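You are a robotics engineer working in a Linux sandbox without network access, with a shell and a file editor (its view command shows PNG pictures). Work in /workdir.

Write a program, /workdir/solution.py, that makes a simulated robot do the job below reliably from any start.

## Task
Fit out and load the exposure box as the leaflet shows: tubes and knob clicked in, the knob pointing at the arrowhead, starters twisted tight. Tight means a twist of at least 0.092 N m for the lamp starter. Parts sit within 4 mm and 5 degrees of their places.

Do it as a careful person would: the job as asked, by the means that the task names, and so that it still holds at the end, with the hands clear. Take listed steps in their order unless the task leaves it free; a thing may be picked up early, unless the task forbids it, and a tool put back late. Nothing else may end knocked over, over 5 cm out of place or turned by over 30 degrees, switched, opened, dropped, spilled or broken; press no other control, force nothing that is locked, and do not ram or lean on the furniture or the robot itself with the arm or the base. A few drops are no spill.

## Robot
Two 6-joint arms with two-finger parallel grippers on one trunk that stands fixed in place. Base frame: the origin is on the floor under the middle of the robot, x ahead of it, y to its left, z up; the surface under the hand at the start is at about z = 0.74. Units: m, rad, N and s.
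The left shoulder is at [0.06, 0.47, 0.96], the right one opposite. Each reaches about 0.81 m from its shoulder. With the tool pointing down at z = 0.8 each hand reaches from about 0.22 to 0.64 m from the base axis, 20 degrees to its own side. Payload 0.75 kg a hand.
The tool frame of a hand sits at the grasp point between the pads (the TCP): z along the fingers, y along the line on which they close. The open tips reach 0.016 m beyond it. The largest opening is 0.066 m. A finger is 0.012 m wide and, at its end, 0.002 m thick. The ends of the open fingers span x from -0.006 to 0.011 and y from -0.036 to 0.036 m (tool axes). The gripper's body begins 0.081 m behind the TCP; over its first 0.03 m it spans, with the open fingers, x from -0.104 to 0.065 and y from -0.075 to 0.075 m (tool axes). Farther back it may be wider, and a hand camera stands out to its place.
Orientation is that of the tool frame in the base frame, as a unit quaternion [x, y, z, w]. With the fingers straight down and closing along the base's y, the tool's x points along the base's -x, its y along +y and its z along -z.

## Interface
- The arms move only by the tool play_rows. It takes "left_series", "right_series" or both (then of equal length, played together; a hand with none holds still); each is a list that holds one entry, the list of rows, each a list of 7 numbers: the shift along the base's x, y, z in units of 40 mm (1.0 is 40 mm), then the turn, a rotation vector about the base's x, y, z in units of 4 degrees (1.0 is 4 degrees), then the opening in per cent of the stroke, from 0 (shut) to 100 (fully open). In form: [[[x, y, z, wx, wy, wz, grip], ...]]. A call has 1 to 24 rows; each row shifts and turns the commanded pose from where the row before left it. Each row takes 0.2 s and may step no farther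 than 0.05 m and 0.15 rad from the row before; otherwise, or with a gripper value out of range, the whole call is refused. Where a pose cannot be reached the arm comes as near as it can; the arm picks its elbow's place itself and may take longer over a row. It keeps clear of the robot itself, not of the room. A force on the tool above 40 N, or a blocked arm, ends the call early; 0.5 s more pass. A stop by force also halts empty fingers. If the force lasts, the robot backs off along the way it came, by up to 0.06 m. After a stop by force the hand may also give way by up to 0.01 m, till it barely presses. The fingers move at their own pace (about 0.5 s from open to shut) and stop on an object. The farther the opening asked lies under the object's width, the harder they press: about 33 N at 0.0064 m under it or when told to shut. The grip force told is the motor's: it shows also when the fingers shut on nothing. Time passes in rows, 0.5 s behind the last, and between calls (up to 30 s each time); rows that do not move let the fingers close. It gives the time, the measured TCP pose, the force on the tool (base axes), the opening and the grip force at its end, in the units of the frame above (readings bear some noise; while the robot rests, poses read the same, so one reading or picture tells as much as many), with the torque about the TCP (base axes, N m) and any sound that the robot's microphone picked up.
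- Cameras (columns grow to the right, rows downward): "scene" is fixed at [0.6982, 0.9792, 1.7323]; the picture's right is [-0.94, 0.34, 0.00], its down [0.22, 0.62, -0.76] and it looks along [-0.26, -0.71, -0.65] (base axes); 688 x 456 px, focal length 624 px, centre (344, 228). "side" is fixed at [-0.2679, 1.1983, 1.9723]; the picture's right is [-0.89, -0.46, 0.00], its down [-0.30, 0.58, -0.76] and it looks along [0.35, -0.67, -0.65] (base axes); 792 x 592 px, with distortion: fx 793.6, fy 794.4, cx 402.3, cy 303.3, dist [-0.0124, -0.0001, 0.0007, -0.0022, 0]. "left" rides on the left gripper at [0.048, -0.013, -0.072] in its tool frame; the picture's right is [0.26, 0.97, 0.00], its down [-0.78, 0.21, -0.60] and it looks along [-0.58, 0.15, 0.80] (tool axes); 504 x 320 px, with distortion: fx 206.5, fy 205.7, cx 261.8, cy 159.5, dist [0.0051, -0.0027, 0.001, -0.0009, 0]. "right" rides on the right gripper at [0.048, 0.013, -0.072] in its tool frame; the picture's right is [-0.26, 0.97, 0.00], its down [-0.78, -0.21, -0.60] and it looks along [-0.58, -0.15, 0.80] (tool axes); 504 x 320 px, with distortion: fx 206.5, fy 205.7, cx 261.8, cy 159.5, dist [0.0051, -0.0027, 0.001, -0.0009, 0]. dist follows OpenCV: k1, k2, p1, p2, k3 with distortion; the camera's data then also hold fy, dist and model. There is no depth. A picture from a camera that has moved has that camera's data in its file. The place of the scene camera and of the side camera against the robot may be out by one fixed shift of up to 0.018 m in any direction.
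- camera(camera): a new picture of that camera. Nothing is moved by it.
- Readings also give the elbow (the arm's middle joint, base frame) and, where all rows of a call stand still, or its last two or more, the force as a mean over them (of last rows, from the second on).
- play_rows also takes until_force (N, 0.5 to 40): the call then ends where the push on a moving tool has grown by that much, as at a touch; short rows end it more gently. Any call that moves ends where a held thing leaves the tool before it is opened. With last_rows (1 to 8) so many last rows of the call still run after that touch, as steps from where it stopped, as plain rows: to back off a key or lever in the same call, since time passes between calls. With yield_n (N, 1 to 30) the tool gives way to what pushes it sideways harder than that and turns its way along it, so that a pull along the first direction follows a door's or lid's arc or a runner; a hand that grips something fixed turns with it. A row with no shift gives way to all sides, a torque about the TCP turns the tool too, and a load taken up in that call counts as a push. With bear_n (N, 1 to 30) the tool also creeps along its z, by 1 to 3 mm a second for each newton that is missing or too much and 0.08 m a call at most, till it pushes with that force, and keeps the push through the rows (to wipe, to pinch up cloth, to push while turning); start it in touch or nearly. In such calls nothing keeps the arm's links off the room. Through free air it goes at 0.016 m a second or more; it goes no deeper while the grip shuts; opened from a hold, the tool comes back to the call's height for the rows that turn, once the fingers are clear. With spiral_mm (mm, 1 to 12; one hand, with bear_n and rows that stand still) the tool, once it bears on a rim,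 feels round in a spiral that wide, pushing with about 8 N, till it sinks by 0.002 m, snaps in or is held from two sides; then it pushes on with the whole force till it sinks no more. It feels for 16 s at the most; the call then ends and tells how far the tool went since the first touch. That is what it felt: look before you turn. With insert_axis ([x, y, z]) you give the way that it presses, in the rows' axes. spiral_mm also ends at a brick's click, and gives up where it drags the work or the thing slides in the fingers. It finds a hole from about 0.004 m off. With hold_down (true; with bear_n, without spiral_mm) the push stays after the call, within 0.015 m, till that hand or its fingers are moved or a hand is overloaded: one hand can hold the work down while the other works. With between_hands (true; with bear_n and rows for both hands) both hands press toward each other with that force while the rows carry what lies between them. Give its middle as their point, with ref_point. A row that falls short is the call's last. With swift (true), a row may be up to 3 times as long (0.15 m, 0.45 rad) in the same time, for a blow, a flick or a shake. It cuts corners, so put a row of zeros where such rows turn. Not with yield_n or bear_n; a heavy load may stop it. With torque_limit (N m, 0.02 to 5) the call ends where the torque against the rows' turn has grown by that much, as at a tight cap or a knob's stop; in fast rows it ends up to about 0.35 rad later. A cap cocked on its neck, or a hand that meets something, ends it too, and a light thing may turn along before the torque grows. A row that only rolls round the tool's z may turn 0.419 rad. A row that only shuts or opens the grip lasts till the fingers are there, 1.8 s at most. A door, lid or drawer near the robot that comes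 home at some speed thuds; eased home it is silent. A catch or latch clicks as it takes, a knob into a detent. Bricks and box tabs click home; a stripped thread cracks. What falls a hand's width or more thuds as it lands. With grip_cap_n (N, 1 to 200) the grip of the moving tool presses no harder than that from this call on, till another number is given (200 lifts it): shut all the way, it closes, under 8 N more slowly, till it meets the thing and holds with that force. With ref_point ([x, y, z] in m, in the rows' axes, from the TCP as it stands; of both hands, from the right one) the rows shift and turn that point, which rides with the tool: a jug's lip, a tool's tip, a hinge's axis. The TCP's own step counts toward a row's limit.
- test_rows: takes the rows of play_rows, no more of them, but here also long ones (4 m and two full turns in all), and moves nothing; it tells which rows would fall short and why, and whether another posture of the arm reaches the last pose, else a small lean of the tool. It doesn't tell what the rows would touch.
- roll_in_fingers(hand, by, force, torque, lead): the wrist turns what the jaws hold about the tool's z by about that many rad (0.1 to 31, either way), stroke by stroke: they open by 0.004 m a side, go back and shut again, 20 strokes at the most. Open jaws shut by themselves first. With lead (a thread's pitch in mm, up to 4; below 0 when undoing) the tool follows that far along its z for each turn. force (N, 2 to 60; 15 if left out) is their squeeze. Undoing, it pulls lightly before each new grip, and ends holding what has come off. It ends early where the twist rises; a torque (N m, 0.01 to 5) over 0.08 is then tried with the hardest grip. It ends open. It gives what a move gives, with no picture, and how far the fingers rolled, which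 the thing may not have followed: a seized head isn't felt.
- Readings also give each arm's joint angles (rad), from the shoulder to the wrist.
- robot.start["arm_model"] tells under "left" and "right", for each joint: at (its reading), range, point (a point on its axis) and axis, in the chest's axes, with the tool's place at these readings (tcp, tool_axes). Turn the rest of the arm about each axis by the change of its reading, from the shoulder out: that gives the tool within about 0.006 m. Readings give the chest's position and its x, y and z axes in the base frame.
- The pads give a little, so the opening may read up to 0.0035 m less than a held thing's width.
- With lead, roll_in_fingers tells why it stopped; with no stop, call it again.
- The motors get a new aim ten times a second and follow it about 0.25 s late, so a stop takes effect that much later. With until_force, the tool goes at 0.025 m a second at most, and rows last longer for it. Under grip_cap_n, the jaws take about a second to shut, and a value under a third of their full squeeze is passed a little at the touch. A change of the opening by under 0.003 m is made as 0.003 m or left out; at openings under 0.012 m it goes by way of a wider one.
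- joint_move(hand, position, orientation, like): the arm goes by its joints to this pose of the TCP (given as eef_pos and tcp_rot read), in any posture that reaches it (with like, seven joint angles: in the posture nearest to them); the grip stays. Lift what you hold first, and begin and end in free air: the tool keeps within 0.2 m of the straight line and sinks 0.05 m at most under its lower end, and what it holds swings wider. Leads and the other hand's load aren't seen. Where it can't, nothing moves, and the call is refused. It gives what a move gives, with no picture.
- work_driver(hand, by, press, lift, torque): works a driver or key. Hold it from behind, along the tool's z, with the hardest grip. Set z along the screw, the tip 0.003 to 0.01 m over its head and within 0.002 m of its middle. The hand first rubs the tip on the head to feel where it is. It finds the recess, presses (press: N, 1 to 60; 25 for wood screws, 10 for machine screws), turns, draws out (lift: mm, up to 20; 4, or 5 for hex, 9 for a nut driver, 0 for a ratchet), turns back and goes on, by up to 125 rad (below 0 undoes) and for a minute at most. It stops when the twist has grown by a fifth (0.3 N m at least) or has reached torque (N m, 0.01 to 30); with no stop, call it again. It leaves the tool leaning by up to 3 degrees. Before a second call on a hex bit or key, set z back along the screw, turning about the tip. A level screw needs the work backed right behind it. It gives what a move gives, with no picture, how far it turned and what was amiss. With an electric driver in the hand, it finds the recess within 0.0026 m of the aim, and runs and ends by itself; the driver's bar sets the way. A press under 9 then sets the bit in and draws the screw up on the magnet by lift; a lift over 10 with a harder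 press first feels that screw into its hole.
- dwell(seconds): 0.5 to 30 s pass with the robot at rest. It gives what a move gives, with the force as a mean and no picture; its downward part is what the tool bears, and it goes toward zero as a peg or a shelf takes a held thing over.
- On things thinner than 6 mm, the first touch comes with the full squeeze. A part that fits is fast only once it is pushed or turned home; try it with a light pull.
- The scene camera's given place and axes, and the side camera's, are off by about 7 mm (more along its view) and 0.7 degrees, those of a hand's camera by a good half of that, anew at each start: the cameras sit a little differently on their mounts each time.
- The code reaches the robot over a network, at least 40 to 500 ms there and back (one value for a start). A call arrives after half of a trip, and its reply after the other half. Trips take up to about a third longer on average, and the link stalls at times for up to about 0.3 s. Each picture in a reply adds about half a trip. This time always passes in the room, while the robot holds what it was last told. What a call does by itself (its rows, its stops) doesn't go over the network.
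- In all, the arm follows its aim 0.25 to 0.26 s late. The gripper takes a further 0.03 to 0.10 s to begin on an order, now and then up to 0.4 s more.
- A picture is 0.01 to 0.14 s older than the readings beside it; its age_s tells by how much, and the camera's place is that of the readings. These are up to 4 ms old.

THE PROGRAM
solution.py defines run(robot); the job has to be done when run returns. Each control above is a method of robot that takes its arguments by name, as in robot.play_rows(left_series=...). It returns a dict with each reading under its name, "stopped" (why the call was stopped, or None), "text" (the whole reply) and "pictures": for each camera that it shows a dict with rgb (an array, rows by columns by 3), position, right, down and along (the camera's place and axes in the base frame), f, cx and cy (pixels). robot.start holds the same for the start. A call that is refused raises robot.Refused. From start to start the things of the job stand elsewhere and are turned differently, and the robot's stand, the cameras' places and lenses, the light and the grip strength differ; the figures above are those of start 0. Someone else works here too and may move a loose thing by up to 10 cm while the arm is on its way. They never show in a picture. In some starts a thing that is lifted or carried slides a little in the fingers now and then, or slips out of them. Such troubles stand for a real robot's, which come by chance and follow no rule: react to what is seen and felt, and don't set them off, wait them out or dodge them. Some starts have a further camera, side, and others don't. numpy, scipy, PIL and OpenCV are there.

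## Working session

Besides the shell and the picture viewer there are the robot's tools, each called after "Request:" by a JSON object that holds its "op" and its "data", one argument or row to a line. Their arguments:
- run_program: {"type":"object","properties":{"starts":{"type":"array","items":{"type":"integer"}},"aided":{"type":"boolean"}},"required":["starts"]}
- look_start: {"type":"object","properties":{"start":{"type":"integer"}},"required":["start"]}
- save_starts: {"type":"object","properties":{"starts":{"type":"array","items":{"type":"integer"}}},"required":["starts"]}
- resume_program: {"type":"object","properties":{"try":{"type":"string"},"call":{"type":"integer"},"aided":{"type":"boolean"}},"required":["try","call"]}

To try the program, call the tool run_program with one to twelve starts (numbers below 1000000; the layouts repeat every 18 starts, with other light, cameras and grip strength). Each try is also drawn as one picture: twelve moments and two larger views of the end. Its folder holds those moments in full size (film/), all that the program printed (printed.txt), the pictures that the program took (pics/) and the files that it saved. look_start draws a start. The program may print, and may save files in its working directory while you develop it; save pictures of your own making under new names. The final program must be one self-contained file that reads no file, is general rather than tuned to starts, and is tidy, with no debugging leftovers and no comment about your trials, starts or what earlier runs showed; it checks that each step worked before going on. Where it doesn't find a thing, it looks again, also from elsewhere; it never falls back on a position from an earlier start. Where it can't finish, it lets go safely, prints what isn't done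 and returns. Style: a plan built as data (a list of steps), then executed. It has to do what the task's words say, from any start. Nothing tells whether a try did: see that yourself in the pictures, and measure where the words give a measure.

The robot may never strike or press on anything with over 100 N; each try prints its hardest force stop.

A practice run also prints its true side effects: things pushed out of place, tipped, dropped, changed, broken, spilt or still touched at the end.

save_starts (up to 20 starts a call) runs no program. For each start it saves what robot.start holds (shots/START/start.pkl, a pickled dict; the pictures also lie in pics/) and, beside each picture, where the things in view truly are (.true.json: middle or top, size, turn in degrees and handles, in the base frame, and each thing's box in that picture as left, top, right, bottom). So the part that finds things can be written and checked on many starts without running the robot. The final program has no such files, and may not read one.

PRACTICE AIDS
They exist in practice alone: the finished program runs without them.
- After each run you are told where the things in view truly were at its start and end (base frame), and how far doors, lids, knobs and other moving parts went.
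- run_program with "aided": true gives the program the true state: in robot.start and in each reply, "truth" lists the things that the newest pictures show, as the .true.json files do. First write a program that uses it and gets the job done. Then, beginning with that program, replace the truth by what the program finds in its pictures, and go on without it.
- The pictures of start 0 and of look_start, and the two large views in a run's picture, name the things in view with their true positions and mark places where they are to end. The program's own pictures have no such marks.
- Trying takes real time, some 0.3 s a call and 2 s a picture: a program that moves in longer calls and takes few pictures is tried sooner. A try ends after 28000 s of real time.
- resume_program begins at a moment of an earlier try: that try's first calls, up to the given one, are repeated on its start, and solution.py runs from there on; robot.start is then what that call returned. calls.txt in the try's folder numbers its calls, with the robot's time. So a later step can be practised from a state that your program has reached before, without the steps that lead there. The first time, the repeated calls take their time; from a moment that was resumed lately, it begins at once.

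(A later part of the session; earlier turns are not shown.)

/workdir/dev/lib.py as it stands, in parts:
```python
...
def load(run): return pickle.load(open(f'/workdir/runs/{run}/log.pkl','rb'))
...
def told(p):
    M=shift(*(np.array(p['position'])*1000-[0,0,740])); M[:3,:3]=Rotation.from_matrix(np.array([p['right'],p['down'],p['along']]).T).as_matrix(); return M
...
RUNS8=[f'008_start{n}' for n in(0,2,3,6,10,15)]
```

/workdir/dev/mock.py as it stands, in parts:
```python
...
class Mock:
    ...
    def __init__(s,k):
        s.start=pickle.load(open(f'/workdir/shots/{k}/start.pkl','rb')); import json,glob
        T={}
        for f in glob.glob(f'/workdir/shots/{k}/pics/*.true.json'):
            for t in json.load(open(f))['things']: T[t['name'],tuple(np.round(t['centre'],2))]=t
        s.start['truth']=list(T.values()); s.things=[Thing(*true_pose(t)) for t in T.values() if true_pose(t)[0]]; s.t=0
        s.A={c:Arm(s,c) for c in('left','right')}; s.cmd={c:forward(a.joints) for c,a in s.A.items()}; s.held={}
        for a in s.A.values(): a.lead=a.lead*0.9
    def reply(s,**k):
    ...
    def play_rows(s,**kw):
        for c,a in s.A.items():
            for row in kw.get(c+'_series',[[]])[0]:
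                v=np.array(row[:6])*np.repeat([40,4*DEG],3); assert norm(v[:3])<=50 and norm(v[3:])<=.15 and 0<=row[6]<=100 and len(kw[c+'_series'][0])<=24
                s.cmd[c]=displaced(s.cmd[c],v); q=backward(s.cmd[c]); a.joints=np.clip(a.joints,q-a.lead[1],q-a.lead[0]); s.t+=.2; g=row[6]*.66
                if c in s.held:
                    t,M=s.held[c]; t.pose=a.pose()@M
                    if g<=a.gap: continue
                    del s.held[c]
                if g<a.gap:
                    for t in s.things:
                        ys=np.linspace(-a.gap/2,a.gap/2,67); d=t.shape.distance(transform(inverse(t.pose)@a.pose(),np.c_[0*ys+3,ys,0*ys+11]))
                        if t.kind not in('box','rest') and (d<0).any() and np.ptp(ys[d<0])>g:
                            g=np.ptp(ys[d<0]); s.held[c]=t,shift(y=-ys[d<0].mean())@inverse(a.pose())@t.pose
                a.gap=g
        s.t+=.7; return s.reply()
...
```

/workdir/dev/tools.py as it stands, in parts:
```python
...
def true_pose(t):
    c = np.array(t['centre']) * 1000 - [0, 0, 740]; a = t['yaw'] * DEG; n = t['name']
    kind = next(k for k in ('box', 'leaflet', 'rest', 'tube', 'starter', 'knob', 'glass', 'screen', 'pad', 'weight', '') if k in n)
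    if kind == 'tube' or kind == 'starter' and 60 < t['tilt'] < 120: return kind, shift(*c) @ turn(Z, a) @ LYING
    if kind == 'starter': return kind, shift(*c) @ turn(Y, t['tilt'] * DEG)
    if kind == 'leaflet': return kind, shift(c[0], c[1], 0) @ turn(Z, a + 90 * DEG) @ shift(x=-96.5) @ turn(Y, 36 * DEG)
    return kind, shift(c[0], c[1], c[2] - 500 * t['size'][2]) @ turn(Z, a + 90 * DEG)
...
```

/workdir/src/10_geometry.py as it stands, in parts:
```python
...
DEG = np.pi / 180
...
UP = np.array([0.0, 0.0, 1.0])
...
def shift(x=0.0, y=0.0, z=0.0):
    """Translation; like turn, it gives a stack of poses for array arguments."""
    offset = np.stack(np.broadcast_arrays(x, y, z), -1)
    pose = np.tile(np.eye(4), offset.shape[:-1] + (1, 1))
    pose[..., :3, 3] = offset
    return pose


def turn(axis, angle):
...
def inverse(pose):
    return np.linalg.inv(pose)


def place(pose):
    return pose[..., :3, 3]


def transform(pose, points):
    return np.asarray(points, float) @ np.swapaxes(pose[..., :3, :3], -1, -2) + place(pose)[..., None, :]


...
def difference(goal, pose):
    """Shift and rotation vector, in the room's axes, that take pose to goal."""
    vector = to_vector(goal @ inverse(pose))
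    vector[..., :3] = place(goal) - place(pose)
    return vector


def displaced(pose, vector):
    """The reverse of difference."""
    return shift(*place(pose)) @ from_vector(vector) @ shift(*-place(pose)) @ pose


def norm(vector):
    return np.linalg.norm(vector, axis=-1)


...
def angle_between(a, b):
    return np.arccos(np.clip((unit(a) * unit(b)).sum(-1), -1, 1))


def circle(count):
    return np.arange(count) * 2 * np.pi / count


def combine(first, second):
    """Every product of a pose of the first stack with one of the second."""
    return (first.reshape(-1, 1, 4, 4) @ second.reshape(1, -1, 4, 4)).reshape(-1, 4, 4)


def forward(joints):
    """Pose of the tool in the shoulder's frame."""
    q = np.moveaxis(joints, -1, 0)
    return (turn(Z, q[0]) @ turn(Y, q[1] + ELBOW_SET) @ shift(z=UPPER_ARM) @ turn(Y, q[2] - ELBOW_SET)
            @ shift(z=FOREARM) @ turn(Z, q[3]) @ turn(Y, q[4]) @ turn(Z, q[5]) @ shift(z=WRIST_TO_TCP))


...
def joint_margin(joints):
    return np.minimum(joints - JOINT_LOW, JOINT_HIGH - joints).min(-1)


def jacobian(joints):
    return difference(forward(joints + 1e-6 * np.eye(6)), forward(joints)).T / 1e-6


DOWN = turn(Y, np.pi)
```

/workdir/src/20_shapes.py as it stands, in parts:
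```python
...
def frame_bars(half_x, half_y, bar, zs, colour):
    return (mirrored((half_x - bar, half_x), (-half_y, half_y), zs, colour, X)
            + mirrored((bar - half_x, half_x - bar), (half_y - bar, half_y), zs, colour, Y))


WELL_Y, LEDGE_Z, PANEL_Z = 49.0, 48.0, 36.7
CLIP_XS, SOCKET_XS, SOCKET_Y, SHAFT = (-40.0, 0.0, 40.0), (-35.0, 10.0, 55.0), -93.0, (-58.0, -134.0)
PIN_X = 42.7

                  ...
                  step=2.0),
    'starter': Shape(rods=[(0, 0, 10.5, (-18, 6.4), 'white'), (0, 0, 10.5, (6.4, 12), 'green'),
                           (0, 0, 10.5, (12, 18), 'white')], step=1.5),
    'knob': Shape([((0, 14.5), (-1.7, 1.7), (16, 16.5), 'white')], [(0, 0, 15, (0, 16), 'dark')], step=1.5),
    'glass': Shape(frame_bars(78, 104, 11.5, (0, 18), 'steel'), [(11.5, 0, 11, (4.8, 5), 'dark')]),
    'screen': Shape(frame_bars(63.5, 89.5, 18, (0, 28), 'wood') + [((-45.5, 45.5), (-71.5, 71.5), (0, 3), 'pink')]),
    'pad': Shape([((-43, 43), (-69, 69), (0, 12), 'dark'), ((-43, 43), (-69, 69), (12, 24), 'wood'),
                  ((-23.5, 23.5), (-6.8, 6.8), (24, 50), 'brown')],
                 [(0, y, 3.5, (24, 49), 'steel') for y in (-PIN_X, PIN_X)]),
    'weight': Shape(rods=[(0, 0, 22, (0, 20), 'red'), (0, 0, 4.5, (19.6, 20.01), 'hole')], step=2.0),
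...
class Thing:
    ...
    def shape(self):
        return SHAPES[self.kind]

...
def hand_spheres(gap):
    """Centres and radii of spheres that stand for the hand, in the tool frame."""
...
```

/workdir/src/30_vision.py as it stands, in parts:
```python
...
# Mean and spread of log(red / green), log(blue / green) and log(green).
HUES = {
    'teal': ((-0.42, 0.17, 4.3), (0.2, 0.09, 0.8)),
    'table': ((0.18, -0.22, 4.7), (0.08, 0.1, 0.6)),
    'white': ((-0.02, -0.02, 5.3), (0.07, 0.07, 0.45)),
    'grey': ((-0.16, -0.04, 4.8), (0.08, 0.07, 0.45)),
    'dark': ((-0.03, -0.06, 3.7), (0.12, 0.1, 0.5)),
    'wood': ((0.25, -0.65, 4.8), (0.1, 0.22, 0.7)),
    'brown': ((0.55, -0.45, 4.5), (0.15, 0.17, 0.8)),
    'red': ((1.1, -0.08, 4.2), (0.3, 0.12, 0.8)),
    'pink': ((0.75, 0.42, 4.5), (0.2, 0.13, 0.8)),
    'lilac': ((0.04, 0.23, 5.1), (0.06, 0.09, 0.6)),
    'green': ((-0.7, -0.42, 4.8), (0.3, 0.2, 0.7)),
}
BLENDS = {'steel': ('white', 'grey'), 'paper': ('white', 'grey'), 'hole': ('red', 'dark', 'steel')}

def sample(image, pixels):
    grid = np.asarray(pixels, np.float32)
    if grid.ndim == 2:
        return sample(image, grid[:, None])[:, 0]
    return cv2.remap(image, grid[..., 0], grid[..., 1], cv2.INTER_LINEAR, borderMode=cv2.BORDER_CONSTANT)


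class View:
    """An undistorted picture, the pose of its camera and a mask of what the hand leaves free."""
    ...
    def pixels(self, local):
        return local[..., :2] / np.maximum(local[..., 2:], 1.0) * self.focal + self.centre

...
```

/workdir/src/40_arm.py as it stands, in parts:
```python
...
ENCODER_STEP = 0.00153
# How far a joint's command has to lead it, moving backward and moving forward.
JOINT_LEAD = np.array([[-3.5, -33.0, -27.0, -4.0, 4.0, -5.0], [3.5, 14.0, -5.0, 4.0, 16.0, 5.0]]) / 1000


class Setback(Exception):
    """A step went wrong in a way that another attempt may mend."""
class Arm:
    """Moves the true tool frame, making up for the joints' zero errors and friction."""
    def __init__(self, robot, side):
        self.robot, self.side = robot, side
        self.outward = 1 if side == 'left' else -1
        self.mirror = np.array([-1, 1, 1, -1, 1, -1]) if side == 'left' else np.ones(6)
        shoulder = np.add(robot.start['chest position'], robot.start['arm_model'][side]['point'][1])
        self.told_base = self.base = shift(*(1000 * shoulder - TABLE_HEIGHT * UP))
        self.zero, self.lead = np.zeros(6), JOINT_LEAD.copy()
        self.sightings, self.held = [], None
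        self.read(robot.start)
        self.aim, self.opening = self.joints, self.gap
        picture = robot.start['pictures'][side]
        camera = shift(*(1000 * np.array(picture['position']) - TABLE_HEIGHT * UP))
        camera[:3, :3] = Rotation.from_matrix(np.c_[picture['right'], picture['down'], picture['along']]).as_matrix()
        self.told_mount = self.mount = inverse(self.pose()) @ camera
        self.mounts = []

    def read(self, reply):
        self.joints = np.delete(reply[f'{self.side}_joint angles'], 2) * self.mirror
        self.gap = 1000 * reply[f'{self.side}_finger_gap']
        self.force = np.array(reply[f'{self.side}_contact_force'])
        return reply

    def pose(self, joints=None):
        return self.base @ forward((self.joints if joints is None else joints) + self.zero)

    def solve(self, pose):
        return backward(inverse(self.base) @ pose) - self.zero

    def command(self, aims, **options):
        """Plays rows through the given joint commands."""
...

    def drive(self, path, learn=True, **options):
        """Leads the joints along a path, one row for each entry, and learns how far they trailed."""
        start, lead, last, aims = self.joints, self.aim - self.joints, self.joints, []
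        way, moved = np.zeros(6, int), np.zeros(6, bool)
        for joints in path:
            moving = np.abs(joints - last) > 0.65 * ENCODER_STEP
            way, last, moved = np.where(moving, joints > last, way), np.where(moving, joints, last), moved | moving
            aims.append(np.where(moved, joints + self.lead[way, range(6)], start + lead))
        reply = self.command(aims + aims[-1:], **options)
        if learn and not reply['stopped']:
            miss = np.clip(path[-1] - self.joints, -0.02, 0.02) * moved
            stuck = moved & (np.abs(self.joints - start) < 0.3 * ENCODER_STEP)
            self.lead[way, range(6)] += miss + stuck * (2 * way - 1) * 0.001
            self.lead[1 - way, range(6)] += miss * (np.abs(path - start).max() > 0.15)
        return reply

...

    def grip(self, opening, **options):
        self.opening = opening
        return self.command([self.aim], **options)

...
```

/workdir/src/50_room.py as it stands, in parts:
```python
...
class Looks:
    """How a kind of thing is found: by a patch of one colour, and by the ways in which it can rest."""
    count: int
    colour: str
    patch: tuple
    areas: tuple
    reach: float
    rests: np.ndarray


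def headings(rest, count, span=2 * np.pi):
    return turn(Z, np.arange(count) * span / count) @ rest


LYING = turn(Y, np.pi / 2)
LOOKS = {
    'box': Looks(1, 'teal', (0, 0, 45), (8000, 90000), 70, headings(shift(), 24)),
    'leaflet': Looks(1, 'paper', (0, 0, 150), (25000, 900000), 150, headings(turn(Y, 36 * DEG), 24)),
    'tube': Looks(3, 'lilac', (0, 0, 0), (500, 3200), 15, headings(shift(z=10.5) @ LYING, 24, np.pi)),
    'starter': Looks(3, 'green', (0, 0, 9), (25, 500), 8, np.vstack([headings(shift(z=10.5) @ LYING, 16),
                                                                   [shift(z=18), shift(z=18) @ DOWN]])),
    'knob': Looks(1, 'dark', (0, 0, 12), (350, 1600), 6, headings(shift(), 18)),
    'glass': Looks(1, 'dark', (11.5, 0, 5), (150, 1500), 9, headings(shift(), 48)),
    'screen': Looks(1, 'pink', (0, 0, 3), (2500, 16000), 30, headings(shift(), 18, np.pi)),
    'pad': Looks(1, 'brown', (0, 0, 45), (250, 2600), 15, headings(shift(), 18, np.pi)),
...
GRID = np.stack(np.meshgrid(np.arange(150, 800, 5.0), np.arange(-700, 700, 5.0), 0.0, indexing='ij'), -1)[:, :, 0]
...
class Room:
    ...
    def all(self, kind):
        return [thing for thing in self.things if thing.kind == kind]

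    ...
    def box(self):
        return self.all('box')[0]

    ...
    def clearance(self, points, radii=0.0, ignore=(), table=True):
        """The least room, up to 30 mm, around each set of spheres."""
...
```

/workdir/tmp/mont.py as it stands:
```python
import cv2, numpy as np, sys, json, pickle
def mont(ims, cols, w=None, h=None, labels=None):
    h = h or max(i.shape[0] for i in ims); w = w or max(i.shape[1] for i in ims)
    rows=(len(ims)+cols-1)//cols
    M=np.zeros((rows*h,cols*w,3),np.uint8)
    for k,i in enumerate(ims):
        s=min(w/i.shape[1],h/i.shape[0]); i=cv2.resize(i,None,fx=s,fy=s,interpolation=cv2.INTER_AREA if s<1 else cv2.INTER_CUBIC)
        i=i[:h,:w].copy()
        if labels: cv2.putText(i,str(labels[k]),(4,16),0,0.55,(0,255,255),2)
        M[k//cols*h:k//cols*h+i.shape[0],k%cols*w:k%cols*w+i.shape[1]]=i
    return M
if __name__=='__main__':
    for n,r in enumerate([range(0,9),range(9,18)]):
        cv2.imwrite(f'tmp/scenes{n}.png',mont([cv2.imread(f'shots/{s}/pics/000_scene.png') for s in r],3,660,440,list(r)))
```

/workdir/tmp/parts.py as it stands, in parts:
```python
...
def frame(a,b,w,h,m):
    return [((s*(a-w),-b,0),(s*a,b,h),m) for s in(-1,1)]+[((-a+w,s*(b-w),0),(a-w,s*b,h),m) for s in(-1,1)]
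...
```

View /workdir/tmp/a.png

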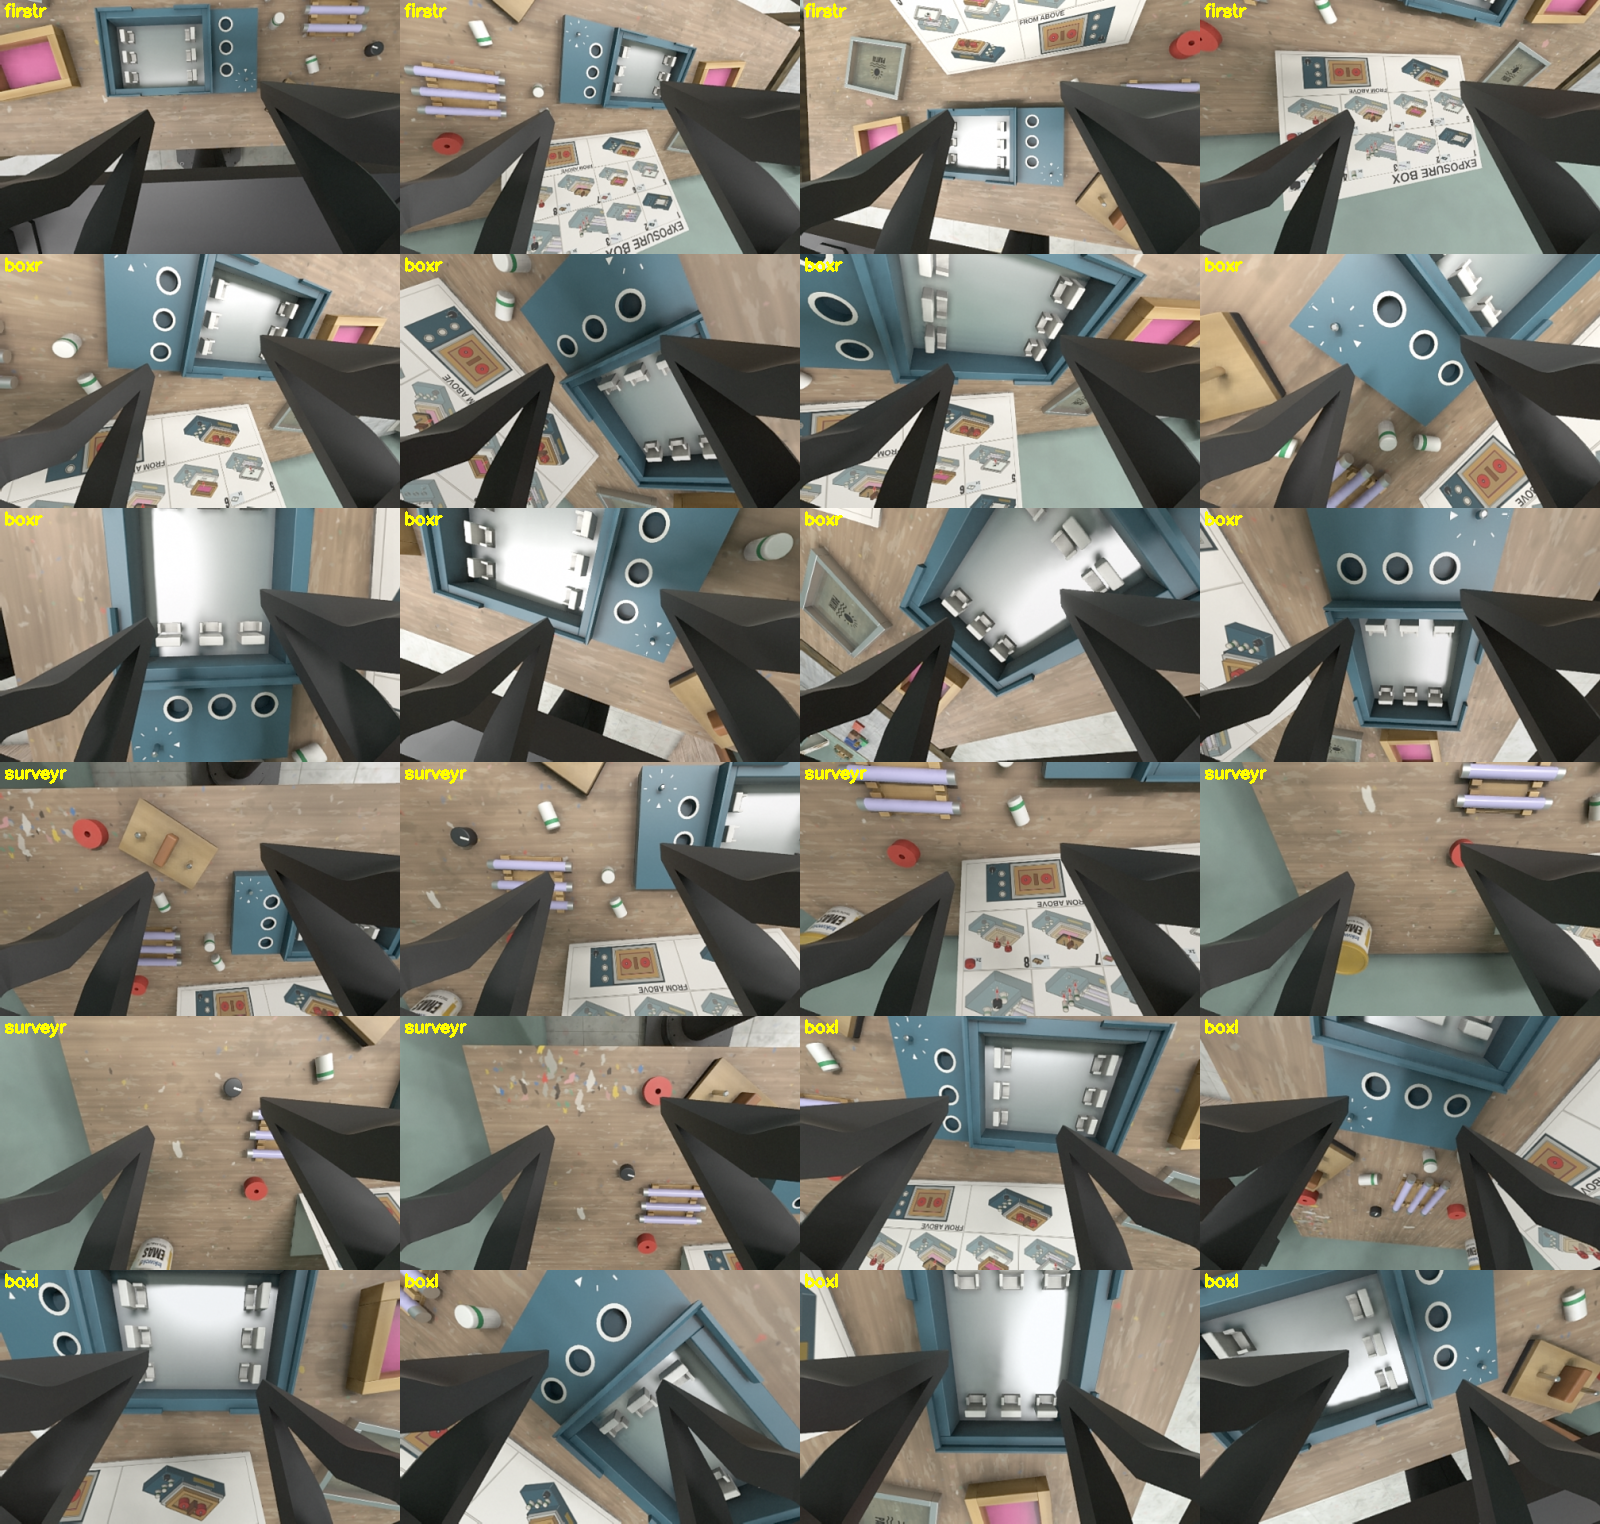

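```bash
cd /workdir; cat > tmp/v2.py <<'E'
exec(open('/workdir/dev/lib.py').read())
for k in range(18):
    s=pickle.load(open(f'/workdir/shots/{k}/start.pkl','rb')); out=[]
    for c in('left','right'):
        p=s['pictures'][c]; v=View(p,told(p)); P=GRID[10:100:2,20:-20:2].reshape(-1,3); L=transform(inverse(v.pose),P); px=v.pixels(L)
        ok=(L[:,2]>50)&(px>5).all(1)&(px<v.size-5).all(1)
        f=np.log(sample(cv2.GaussianBlur(v.rgb,(0,0),1),px[ok])+4); f=np.c_[f[:,0]-f[:,1],f[:,2]-f[:,1],f[:,1]]
        m=(abs(f[:,0]-.17)<.12)&(abs(f[:,1]+.22)<.14)&(f[:,2]>4.2)
        out.append(np.r_[np.median(f[m],0),m.mean()])
    print(k,*out)
E
python tmp/v2.py; python - <<'E'
import pickle
l=pickle.load(open('/workdir/runs/008_start3/log.pkl','rb'))
print(l[3][2].keys()); print(l[3][2]['text'][:1200])
E
head -5 runs/008_start3/calls.txt; ls runs/008_start3
```

```text
0 [ 0.18 -0.25  4.81  0.32] [ 0.16 -0.23  4.95  0.62]
1 [ 0.13 -0.21  4.79  0.38] [ 0.15 -0.23  4.87  0.54]
2 [ 0.22 -0.23  4.89  0.42] [ 0.16 -0.23  4.99  0.52]
3 [ 0.14 -0.2   4.82  0.4 ] [ 0.17 -0.23  4.75  0.53]
4 [ 0.17 -0.26  4.79  0.42] [ 0.13 -0.25  4.75  0.54]
5 [ 0.15 -0.21  4.98  0.39] [ 0.18 -0.24  4.88  0.57]
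6 [ 0.16 -0.2   4.69  0.39] [ 0.17 -0.21  4.74  0.57]
7 [ 0.2  -0.22  4.84  0.4 ] [ 0.15 -0.24  4.84  0.59]
8 [ 0.16 -0.22  4.76  0.41] [ 0.15 -0.21  4.65  0.59]
9 [ 0.15 -0.24  4.77  0.27] [ 0.17 -0.22  4.84  0.53]
10 [ 0.21 -0.26  4.78  0.46] [ 0.17 -0.24  4.68  0.51]
11 [ 0.17 -0.2   4.72  0.42] [ 0.11 -0.18  4.77  0.45]
12 [ 0.17 -0.2   4.72  0.38] [ 0.12 -0.2   4.89  0.47]
13 [ 0.12 -0.17  4.93  0.32] [ 0.13 -0.2   4.6   0.49]
14 [ 0.13 -0.17  4.84  0.42] [ 0.14 -0.17  4.89  0.54]
15 [ 0.19 -0.24  4.78  0.38] [ 0.19 -0.25  4.84  0.5 ]
16 [ 0.15 -0.21  4.82  0.41] [ 0.18 -0.26  4.73  0.61]
17 [ 0.17 -0.22  4.7   0.38] [ 0.18 -0.23  4.83  0.7 ]
dict_keys(['stopped', 'text', 'time_s', 'left_eef_pos', 'left_tcp_rot', 'left_contact_force', 'left_wrist_torque', 'left_finger_gap', 'left_finger_force', 'left_joint angles', 'left_elbow', 'right_eef_pos', 'right_tcp_rot', 'right_contact_force', 'right_wrist_torque', 'right_finger_gap', 'right_finger_force', 'right_joint angles', 'right_elbow', "right joints allow a turn about the tool's z of", 'chest position', 'chest axes', 'truth', 'pictures'])
time_s: 12.1
left_eef_pos: [0.3202, 0.4713, 1.0684]
left_tcp_rot: [0.001, 0.999, -0.008, 0.031]
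left_contact_force: [5.9, 0.2, 3.3]
left_wrist_torque: [0.01, 0.2, 0.05]
left_finger_gap: 0.0661
left_finger_force: 0.1
left_joint angles: [-0.017, -0.367, 0.0, 1.916, 0.016, 1.531, -0.021]
left_elbow: [0.0079, 0.469, 1.2609]
right_eef_pos: [0.3912, -0.0924, 1.0732]
right_tcp_rot: [0.966, -0.174, 0.187, 0.023]
right_contact_force: [-9.3, -14.0, -7.8]
right_wrist_torque: [0.2, -0.07, 0.06]
right_finger_gap: 0.0661
right_finger_force: 0.0
right_joint angles: [0.993, 0.438, 0.0, 0.956, -0.367, 1.632, -1.838]
right_elbow: [0.159, -0.3181, 1.206]
right joints allow a turn about the tool's z of: [4.887, -1.222]
chest position: [0.0001, -0.0001, 0.9598]
chest axes: [[1.0, 0.0, 0.0], [0.0, 1.0, 0.0], [0.0, 0.0, 1.0]]
1 3.6 s play_rows
2 6.6 s play_rows
3 12.1 s play_rows
4 14.1 s play_rows
5 14.3 s camera
calls.txt
film
film.png
log.pkl
pics
printed.txt
solution.py
```

```bash
cd /workdir; python - <<'E'
import re
s=open('src/30_vision.py').read()
a=s.index("HUES = {"); b=s.index("BLENDS")
s=s[:a]+"""HUES = {
    'teal': ((-0.37, 0.08, 4.35), (0.13, 0.07, 0.65)),
    'table': ((0.17, -0.22, 4.75), (0.055, 0.06, 0.5)),
    'white': ((0.01, -0.055, 5.25), (0.06, 0.055, 0.35)),
    'grey': ((-0.02, -0.06, 4.65), (0.08, 0.07, 0.3)),
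    'dark': ((0.0, -0.05, 3.7), (0.1, 0.09, 0.4)),
    'wood': ((0.2, -0.43, 4.9), (0.07, 0.1, 0.6)),
    'brown': ((0.43, -0.42, 4.5), (0.09, 0.14, 0.6)),
    'red': ((1.0, -0.16, 4.2), (0.24, 0.09, 0.7)),
    'pink': ((0.66, 0.31, 4.5), (0.19, 0.11, 0.7)),
    'lilac': ((0.04, 0.19, 5.1), (0.06, 0.07, 0.6)),
    'green': ((-0.6, -0.38, 4.7), (0.27, 0.16, 0.7)),
}
"""+s[b:]
open('src/30_vision.py','w').write(s)
s=open('src/20_shapes.py').read()
s=s.replace("PIN_X = 42.7","PIN_Y = 43.0").replace("(-PIN_X, PIN_X)","(-PIN_Y, PIN_Y)")
s=s.replace("(-18, 6.4), 'white'), (0, 0, 10.5, (6.4, 12)","(-18, 6), 'white'), (0, 0, 10.5, (6, 12)")
s=s.replace("[((0, 14.5), (-1.7, 1.7), (16, 16.5), 'white')], [(0, 0, 15, (0, 16), 'dark')]","[((0.7, 13.5), (-1.6, 1.6), (16, 16.8), 'white')], [(0, 0, 15, (0, 16.4), 'dark')]")
s=s.replace("frame_bars(78, 104, 11.5, (0, 18), 'steel'), [(11.5, 0, 11, (4.8, 5), 'dark')]","frame_bars(78, 104, 10, (0, 18), 'steel'), [(12, 0, 11, (3.2, 3.4), 'dark')]")
s=s.replace("(0, 12), 'dark'), ((-43, 43), (-69, 69), (12, 24), 'wood')","(0, 11), 'dark'), ((-43, 43), (-69, 69), (11, 23), 'wood')")
s=s.replace("((-23.5, 23.5), (-6.8, 6.8), (24, 50), 'brown')","((-24.5, 24.5), (-7, 7), (23, 50), 'brown')").replace("3.5, (24, 49)","3.5, (23, 50)")
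open('src/20_shapes.py','w').write(s)

s=open('src/40_arm.py').read()
s=s.replace("""# How far a joint's command has to lead it, moving backward and moving forward.
JOINT_LEAD = np.array([[-3.5, -33.0, -27.0, -4.0, 4.0, -5.0], [3.5, 14.0, -5.0, 4.0, 16.0, 5.0]]) / 1000
""","""STIFFNESS = np.array([155, 280, 320, 40, 125, 15]) * 1000.0
FRICTION = np.array([2.5, 8, 4, 3, 4.5, 3]) / 1000
NO_PUSH = np.zeros(3)
""")
s=s.replace("self.zero, self.lead = np.zeros(6), JOINT_LEAD.copy()\n        self.sightings, self.held = [], None","self.zero, self.sightings, self.held = np.zeros(6), [], None")
a=s.index("    def drive("); b=s.index("    def grip(")
s=s[:a]+'''    def leads(self, joints, ways, push):
        """How far the commands must lead joints that move these ways (1, 0, -1) while the tool pushes."""
        slopes = jacobian(joints + self.zero)
        sag = 17 * (slopes[Z] - 130 * np.cross(slopes[3:].T, self.pose(joints)[:3, Z])[:, Z]) / STIFFNESS
        load = push @ slopes[:3] / STIFFNESS
        ways = np.where(np.abs(load) > FRICTION, np.sign(load), ways)
        return sag + load + ways * (FRICTION + 0.37 * np.abs(sag + load))

    def drive(self, path, push=NO_PUSH, touching=False, **options):
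        """Leads the joints along a path, a row for each entry. In free air it learns where the command stands."""
        last, ways, aims = self.joints, np.zeros(6), []
        for share, joints in zip(np.arange(1, len(path) + 1) / len(path), path):
            moving = np.abs(joints - last) > 0.65 * ENCODER_STEP
            ways, last = np.where(moving, np.sign(joints - last), ways), np.where(moving, joints, last)
            aims.append(last + self.leads(last, ways, share * push))
        reply = self.command(aims + aims[-1:], **options)
        if not (touching or push.any() or reply['stopped']):
            self.aim = self.aim + 0.7 * np.clip(self.joints - last, -0.03, 0.03)
        return reply

    def glide(self, pose, pace=12.0, **options):
        """Moves the tool in a straight line, by pace mm a row."""
        start = self.pose()
        change = difference(pose, start)
        count = int(max(norm(change[:3]) / pace, norm(change[3:]) / 0.1)) + 1
        poses = np.array([displaced(start, change * share) for share in np.arange(1, count + 1) / count])
        return self.drive(self.solve(poses), **options)

    def nudge(self, step, point, free, **options):
        """Shifts a point of the tool's frame by a short step, with the given joints alone."""
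        slopes = jacobian(self.joints + self.zero)
        slopes[:3] += np.cross(slopes[3:].T, self.pose()[:3, :3] @ point).T
        weights = np.array([1, 1, 1, 25, 25, 100])
        change = np.zeros(6)
        change[free] = np.linalg.lstsq((weights[:, None] * slopes)[:, free], weights * step, rcond=0.02)[0]
        return self.drive([self.joints + change], **options)

    def settle(self, pose, point=np.zeros(3), tolerance=0.7):
        """Brings a point of the tool's frame right above or below its place in the pose; gives what is left."""
        for attempt in range(7):
            error = difference(pose @ shift(*point), self.pose() @ shift(*point))
            if norm(error[:3]) > 3.5 or norm(error[3:]) > 0.03:
                self.glide(pose)
            elif norm(error[:2]) > tolerance:
                self.nudge(error, point, [3, 4, 5])
            else:
                break
        return norm(difference(pose @ shift(*point), self.pose() @ shift(*point))[:2])

'''+s[b:]
open('src/40_arm.py','w').write(s)
E
sed -i 's/for a in s.A.values(): a.lead=a.lead\*0.9/pass/; s/a.joints=np.clip(a.joints,q-a.lead\[1\],q-a.lead\[0\])/a.joints=np.clip(a.joints,q-.95*a.leads(a.joints,np.ones(6),np.zeros(3)),q-.95*a.leads(a.joints,-np.ones(6),np.zeros(3)))/' dev/mock.py
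cat > tmp/t.py <<'E'
exec(open('/workdir/dev/lib.py').read())
# check the lead model against logged moves
for run in RUNS8[:3]:
    log=load(run); 
    class R: start=log[0][2]
    R.start['pictures']={c:dict(p) for c,p in R.start['pictures'].items()}
    A=Arm(R,'right'); out=[]; prev=None
    for n,kw,r,t in log:
        if n=='play_rows' and t.get('side')=='right' and 'path' in t:
            p=t['path']
            if len(p)>4:
                w=np.sign(p[-1]-p[-3]); ok=abs(p[-1]-p[-3])>.01
                out.append(np.where(ok,t['aim']-t['joints']-A.leads(t['joints'],w,NO_PUSH),np.nan))
    out=np.array(out)*1000; print(np.nanmean(out,0),np.nanstd(out,0), np.sqrt(np.nanmean(np.diff(out,axis=0)**2,0)))
E
python tmp/t.py
```

```text
[-0.16 15.5   9.69  2.94  0.57 -3.51] [ 4.63 11.88 21.03 20.59 14.37 22.63] [ 3.59 14.31 27.65 38.07 17.73 34.15]
[ 4.2  14.64 22.55 -1.86 -8.1   0.44] [ 3.94 16.3  29.6  28.28 19.22 27.22] [ 4.6  16.67 39.76 40.77 27.05 35.43]
[  4.84  20.99  16.55 -10.89 -12.17   6.64] [ 4.47 16.25 29.84 20.92 23.12 24.43] [ 4.4  15.07 31.2  39.56 24.44 41.85]
```

```bash
cd /workdir; cat > src/70_planning.py <<'E'
# ---------------------------------------------------------------------------------------------------------------
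# Choosing grasps, and places to set a thing down where one grasp can't take it all the way
# ---------------------------------------------------------------------------------------------------------------

PAD_MIDDLE = 3.0
TILTS = (0, -12, 12, -24, 24, -34, 34)
REGRASP_COST = 1.6


def from_above(point, headings, depth, tilts=TILTS):
    """Tool poses with the point between the pads, that far beyond the TCP. At heading 0 they close along y."""
    leans = DOWN @ turn(Y, np.array(tilts) * DEG) @ shift(-PAD_MIDDLE, 0, -depth)
    return combine(shift(*point) @ turn(Z, np.array(headings, float)), leans)


def by_the_bars(x, y, z, depth):
    """Grasps on the middle of one long and one short bar of a frame."""
    return np.vstack([from_above((x, 0, z), [np.pi / 2, -np.pi / 2], depth), from_above((0, y, z), [0, np.pi], depth)])


@dataclass
class Grip:
    """The grasps of a kind of thing, the fingers' gap on it and around it, and the turns that leave it the same."""
    grasps: np.ndarray
    width: float
    opening: float
    twins: np.ndarray


HALF_TURNS = turn(Z, circle(2))
GRIPS = {
    'tube': Grip(inverse(LYING) @ from_above((0, 0, 0), [0], 11), 16, 28,
                 combine(turn(Z, circle(36)), turn(X, circle(2)))),
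    'starter': Grip(from_above((0, 0, 9), [0], 10, TILTS + (-45, 45, -56, 56, -75, 75, -90, 90, -135, 135)), 21, 36,
                    turn(Z, circle(24))),
    'knob': Grip(from_above((0, 0, 9), circle(24), 10), 30, 46, turn(Z, circle(1))),
    'glass': Grip(combine(HALF_TURNS, by_the_bars(73, 99, 11, 10)), 10, 26, turn(Z, circle(1))),
    'screen': Grip(by_the_bars(54.5, 80.5, 23, 10), 18, 32, HALF_TURNS),
    'pad': Grip(from_above((0, 0, 38), [0, np.pi], 5), 14, 32, HALF_TURNS),
    'weight': Grip(from_above((0, 0, 11), [0], 9), 44, 60, turn(Z, circle(24))),
}


def grasp_costs(arm, room, thing, poses, opening):
    """For each pose of the thing and each of its grasps: how awkward that is, and the best pose of the tool."""
    grip = GRIPS[thing.kind]
    tools = poses[:, None, None] @ grip.twins @ grip.grasps[:, None]
    tilt = angle_between(tools[..., :3, Z], -UP)
    costs = np.where(tilt < 58 * DEG, (tilt / 0.6) ** 2, np.inf)
    joints = arm.solve(tools[np.isfinite(costs)])
    margin = joint_margin(joints)
    costs[np.isfinite(costs)] += np.where(margin > 0, np.exp(-margin / 0.12), np.inf) + 0.04 * np.abs(joints[:, 5])
    for order in np.split(costs.argsort(-1), [8], -1)[1:] if len(poses) > 1 else ():
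        np.put_along_axis(costs, order, np.inf, -1)
    usable = np.isfinite(costs)
    if usable.any():
        centres, radii = hand_spheres(opening)
        spheres = transform(tools[usable], centres)
        above_table = (spheres[..., Z] - radii).min(-1)
        free = room.clearance(spheres, radii + 8 * (radii > 0), [thing], table=False)
        costs[usable] += np.where((free > 0.3) & (above_table > 0), 1.5 * np.exp(-free / 2.5), np.inf)
    best = costs.argmin(-1)[..., None]
    return np.take_along_axis(costs, best, -1)[..., 0], np.take_along_axis(tools, best[..., None, None], 2)[:, :, 0]


def resting_places(arms, room, thing, goal):
    """Poses on bare table: some that both arms reach, and some on the way to the goal."""
    spots = GRID[::3, ::3][room.open_table()[::3, ::3]]
    spans = np.array([norm(spots[:, :2] - place(arm.base)[:2]) for arm in arms])
    detour = norm(spots - thing.middle) + 0.5 * norm(spots - place(goal)) + 3 * np.abs(spans.min(0) - 420)
    outline = thing.shape.points[::len(thing.shape.points) // 60]
    places = []
    for ranking, rest in product((spans.max(0), detour), LOOKS[thing.kind].relays):
        poses = shift(*spots[ranking.argsort()[:700]].T) @ rest
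        points = transform(poses, outline)
        poses = poses[room.on_open_table(points).all(-1) & (room.clearance(points, 0, [thing], table=False) > 12)]
        for _ in range(3):
            places += list(poses[:1])
            poses = poses[norm(place(poses) - place(poses[:1])) > 35] if len(poses) else poses
    return np.array(places).reshape(-1, 4, 4)


@dataclass
class Leg:
    """One arm takes the thing at one pose of its tool and leaves it at another."""
    arm: Arm
    take: np.ndarray
    leave: np.ndarray
    grasp: np.ndarray
    last: bool
    cost: float


def next_leg(arms, room, thing, goal, steepest):
    """The first leg of the cheapest way to the goal, where the tool may lean by the steepest angle at most."""
    grip = GRIPS[thing.kind]

    def options(poses, opening):
        return [np.concatenate(part, 1) for part in zip(*(grasp_costs(arm, room, thing, poses, opening) for arm in arms))]

    (take, takes), (leave, leaves) = options(thing.pose[None], grip.opening), options(goal[None], grip.width + 6)
    leave[angle_between(leaves[..., :3, Z], -UP) > steepest] = np.inf
    leverage = np.tile(norm(place(grip.grasps @ shift(z=10))[:, :2]) / 30, len(arms))
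    onward = leave + leverage
    if (take + onward).min() > leverage.min() + REGRASP_COST:
        places = resting_places(arms, room, thing, goal)
        if len(places):
            relay, relays = options(places, grip.opening)
            remaining = (relay + onward).min(1)
            remaining = np.minimum(remaining, (relay + leverage + (relay + remaining[:, None]).min(0)).min(1)
                                   + REGRASP_COST)
            onward = np.vstack([onward, relay + leverage + remaining[:, None] + REGRASP_COST])
            leaves = np.vstack([leaves, relays])
    total = take + onward
    if not np.isfinite(total.min()):
        raise Setback(f'no grasp takes the {thing.kind} to its place')
    where, which = np.unravel_index(total.argmin(), total.shape)
    arm, grasp = divmod(which, len(grip.grasps))
    return Leg(arms[arm], takes[0, which], leaves[where, which], grip.grasps[grasp], where == 0, total.min())
E
python - <<'E'
s=open('/workdir/src/50_room.py').read()
s=s.replace("""    rests: np.ndarray

""","""    rests: np.ndarray
    relay_step: int = 1

    @property
    def relays(self):
        return self.rests[::self.relay_step]

""",1)
s=s.replace("24, np.pi)),\n    'starter'","24, np.pi), 4),\n    'starter'").replace("[shift(z=18), shift(z=18) @ DOWN]])),","[shift(z=18), shift(z=18) @ DOWN]]), 2),")
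s=s.replace("headings(shift(), 18)),","headings(shift(), 18), 6),").replace("headings(shift(), 48)),","headings(shift(), 48), 6),").replace("headings(shift(), 18, np.pi)),","headings(shift(), 18, np.pi), 3),").replace("headings(shift(z=10.5) @ LYING, 24","headings(shift(z=8) @ LYING, 24")
s+='''
    def open_table(self):
        """The cells of the grid that lie well within what was seen of the table's top."""
        rim = cv2.morphologyEx(self.bare.astype(np.uint8), cv2.MORPH_CLOSE, np.ones((7, 7)))
        return cv2.erode(rim, np.ones((3, 3)), borderValue=0) > 0

    def on_open_table(self, points):
        cells = np.clip(np.rint((points - GRID[0, 0])[..., :2] / 5).astype(int), 0, np.array(self.bare.shape) - 1)
        return self.open_table()[cells[..., X], cells[..., Y]]
'''
open('/workdir/src/50_room.py','w').write(s)
E
cat >> dev/lib.py <<'E'
def layout(k):
    """arms and a room from the truth of a saved start"""
    class R: start=pickle.load(open(f'/workdir/shots/{k}/start.pkl','rb'))
    T={}
    for f in _g.glob(f'/workdir/shots/{k}/pics/*.true.json'):
        for t in json.load(open(f))['things']: T[t['name'],tuple(np.round(t['centre'],2))]=t
    room=Room(); room.things+=[Thing(*true_pose(t)) for t in T.values() if true_pose(t)[0]]
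    room.bare=(GRID[...,0]>room.box.pose[0,3]-200)&(abs(GRID[...,1])<650)
    return [Arm(R,'left'),Arm(R,'right')],room
E
cat > tmp/t7.py <<'E'
exec(open('/workdir/dev/lib.py').read())
GO=[('tube',shift(x,WELL_Y,22)@turn(Z,np.pi/2)@LYING) for x in CLIP_XS[::-1]]+[('starter',shift(x,SOCKET_Y,PANEL_Z+3)) for x in SOCKET_XS[::-1]]+[('knob',shift(*SHAFT,PANEL_Z+1)),('glass',shift(0,WELL_Y,48)),('screen',shift(0,WELL_Y,51)),('pad',shift(0,WELL_Y,53.6))]+[('weight',shift(0,WELL_Y+y,76.6)) for y in(PIN_Y,-PIN_Y)]
for k in map(int,sys.argv[1:]):
    arms,room=layout(k); out=[]; t0=time.time()
    for kind,G in GO:
        G=room.box.pose@G; c=[t for t in room.all(kind) if not t.fitted]
        if not c: out.append(kind+'?'); continue
        th=min(c,key=lambda t:norm(t.middle-place(G))); o=kind[:2]+':'
        for n in range(5):
            try: leg=next_leg(arms,room,th,G,36*DEG)
            except Setback as e: o+='FAIL'; th.fitted=True; break
            tl=lambda M:int(round(angle_between(M[:3,2],-UP)/DEG))
            th.pose=leg.leave@inverse(leg.take)@th.pose
            o+=f'{leg.arm.side[0].upper()}{tl(leg.take)}>{tl(leg.leave)}'+('' if leg.last else f'({th.pose[0,3]:.0f},{th.pose[1,3]:.0f})')
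            if leg.last: th.fitted=True; break
        out.append(o)
    print(k,place(room.box.pose)[:2],f'{time.time()-t0:.0f}s',*out,flush=True)
E
timeout 550 python tmp/t7.py 0 1 3 6 12 14
```

```text
0 [385. -49.] 15s tu:R0>10 tu:R0>0 tu:R0>10 st:R0>0 st:R0>0(375,-250)R34>56(360,-235)R0>0 st:R0>0(480,-460)R45>45(480,-460)R0>0 kn:R0>0 gl:L0>0 sc:L0>0 pa:R0>0 we:R12>12 we:R0>0
1 [385.   1.] 17s tu:R12>16 tu:R12>12 tu:R10>0 st:R0>0(495,-220)R45>45(375,-190)R0>0 st:R0>0 st:R34>56(390,-205)R0>0 kn:R0>0 gl:L0>0 sc:L0>0 pa:R12>12 we:R24>24 we:R12>12
3 [435.  51.] 17s tu:R0>0(255,5)L0>10 tu:R0>0(255,5)L0>0 tu:R0>0(255,5)L0>10 st:R12>12 st:R34>56(405,-205)R0>0 st:R34>56(405,-190)R0>0 kn:R0>0 gl:L0>0 sc:L0>0 pa:R0>0(315,-175)L34>34 we:R0>0(270,5)L0>0 we:R24>24
6 [485. 101.] 25s tu:R0>0(315,-25)L0>10 tu:R12>12(345,5)L0>0 tu:FAIL st:R15>15(465,-340)R45>45(315,-40)L24>24 st:R0>0(315,-40)R45>45(360,5)L12>12 st:R45>45(360,5)L12>12 kn:R0>0 gl:L34>34 sc:L0>0 pa:R0>0(345,-40)L0>0 we:L0>0 we:R0>0(315,5)L0>0
12 [435. 101.] 18s tu:R0>0(255,5)L0>10 tu:R0>0(255,5)L0>0 tu:R0>0(255,5)L0>10 st:R12>12 st:R0>0(255,5)L45>45(300,5)L12>12 st:R45>45(450,-325)R0>0 kn:R0>0 gl:L0>0 sc:L0>0 pa:R0>0(315,-115)L12>12 we:R0>0(270,5)L0>0 we:R0>0(270,5)L0>0
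14 [485.  51.] 17s tu:R0>0(315,5)L0>10 tu:R0>0(315,5)L0>0 tu:R0>0(315,5)L0>10 st:R0>0(360,5)R45>45(315,-115)R12>12 st:FAIL st:R0>0 kn:R0>0 gl:L0>0 sc:L0>0 pa:R0>0(345,5)L0>0 we:R0>0(315,5)L0>0 we:R24>24
```

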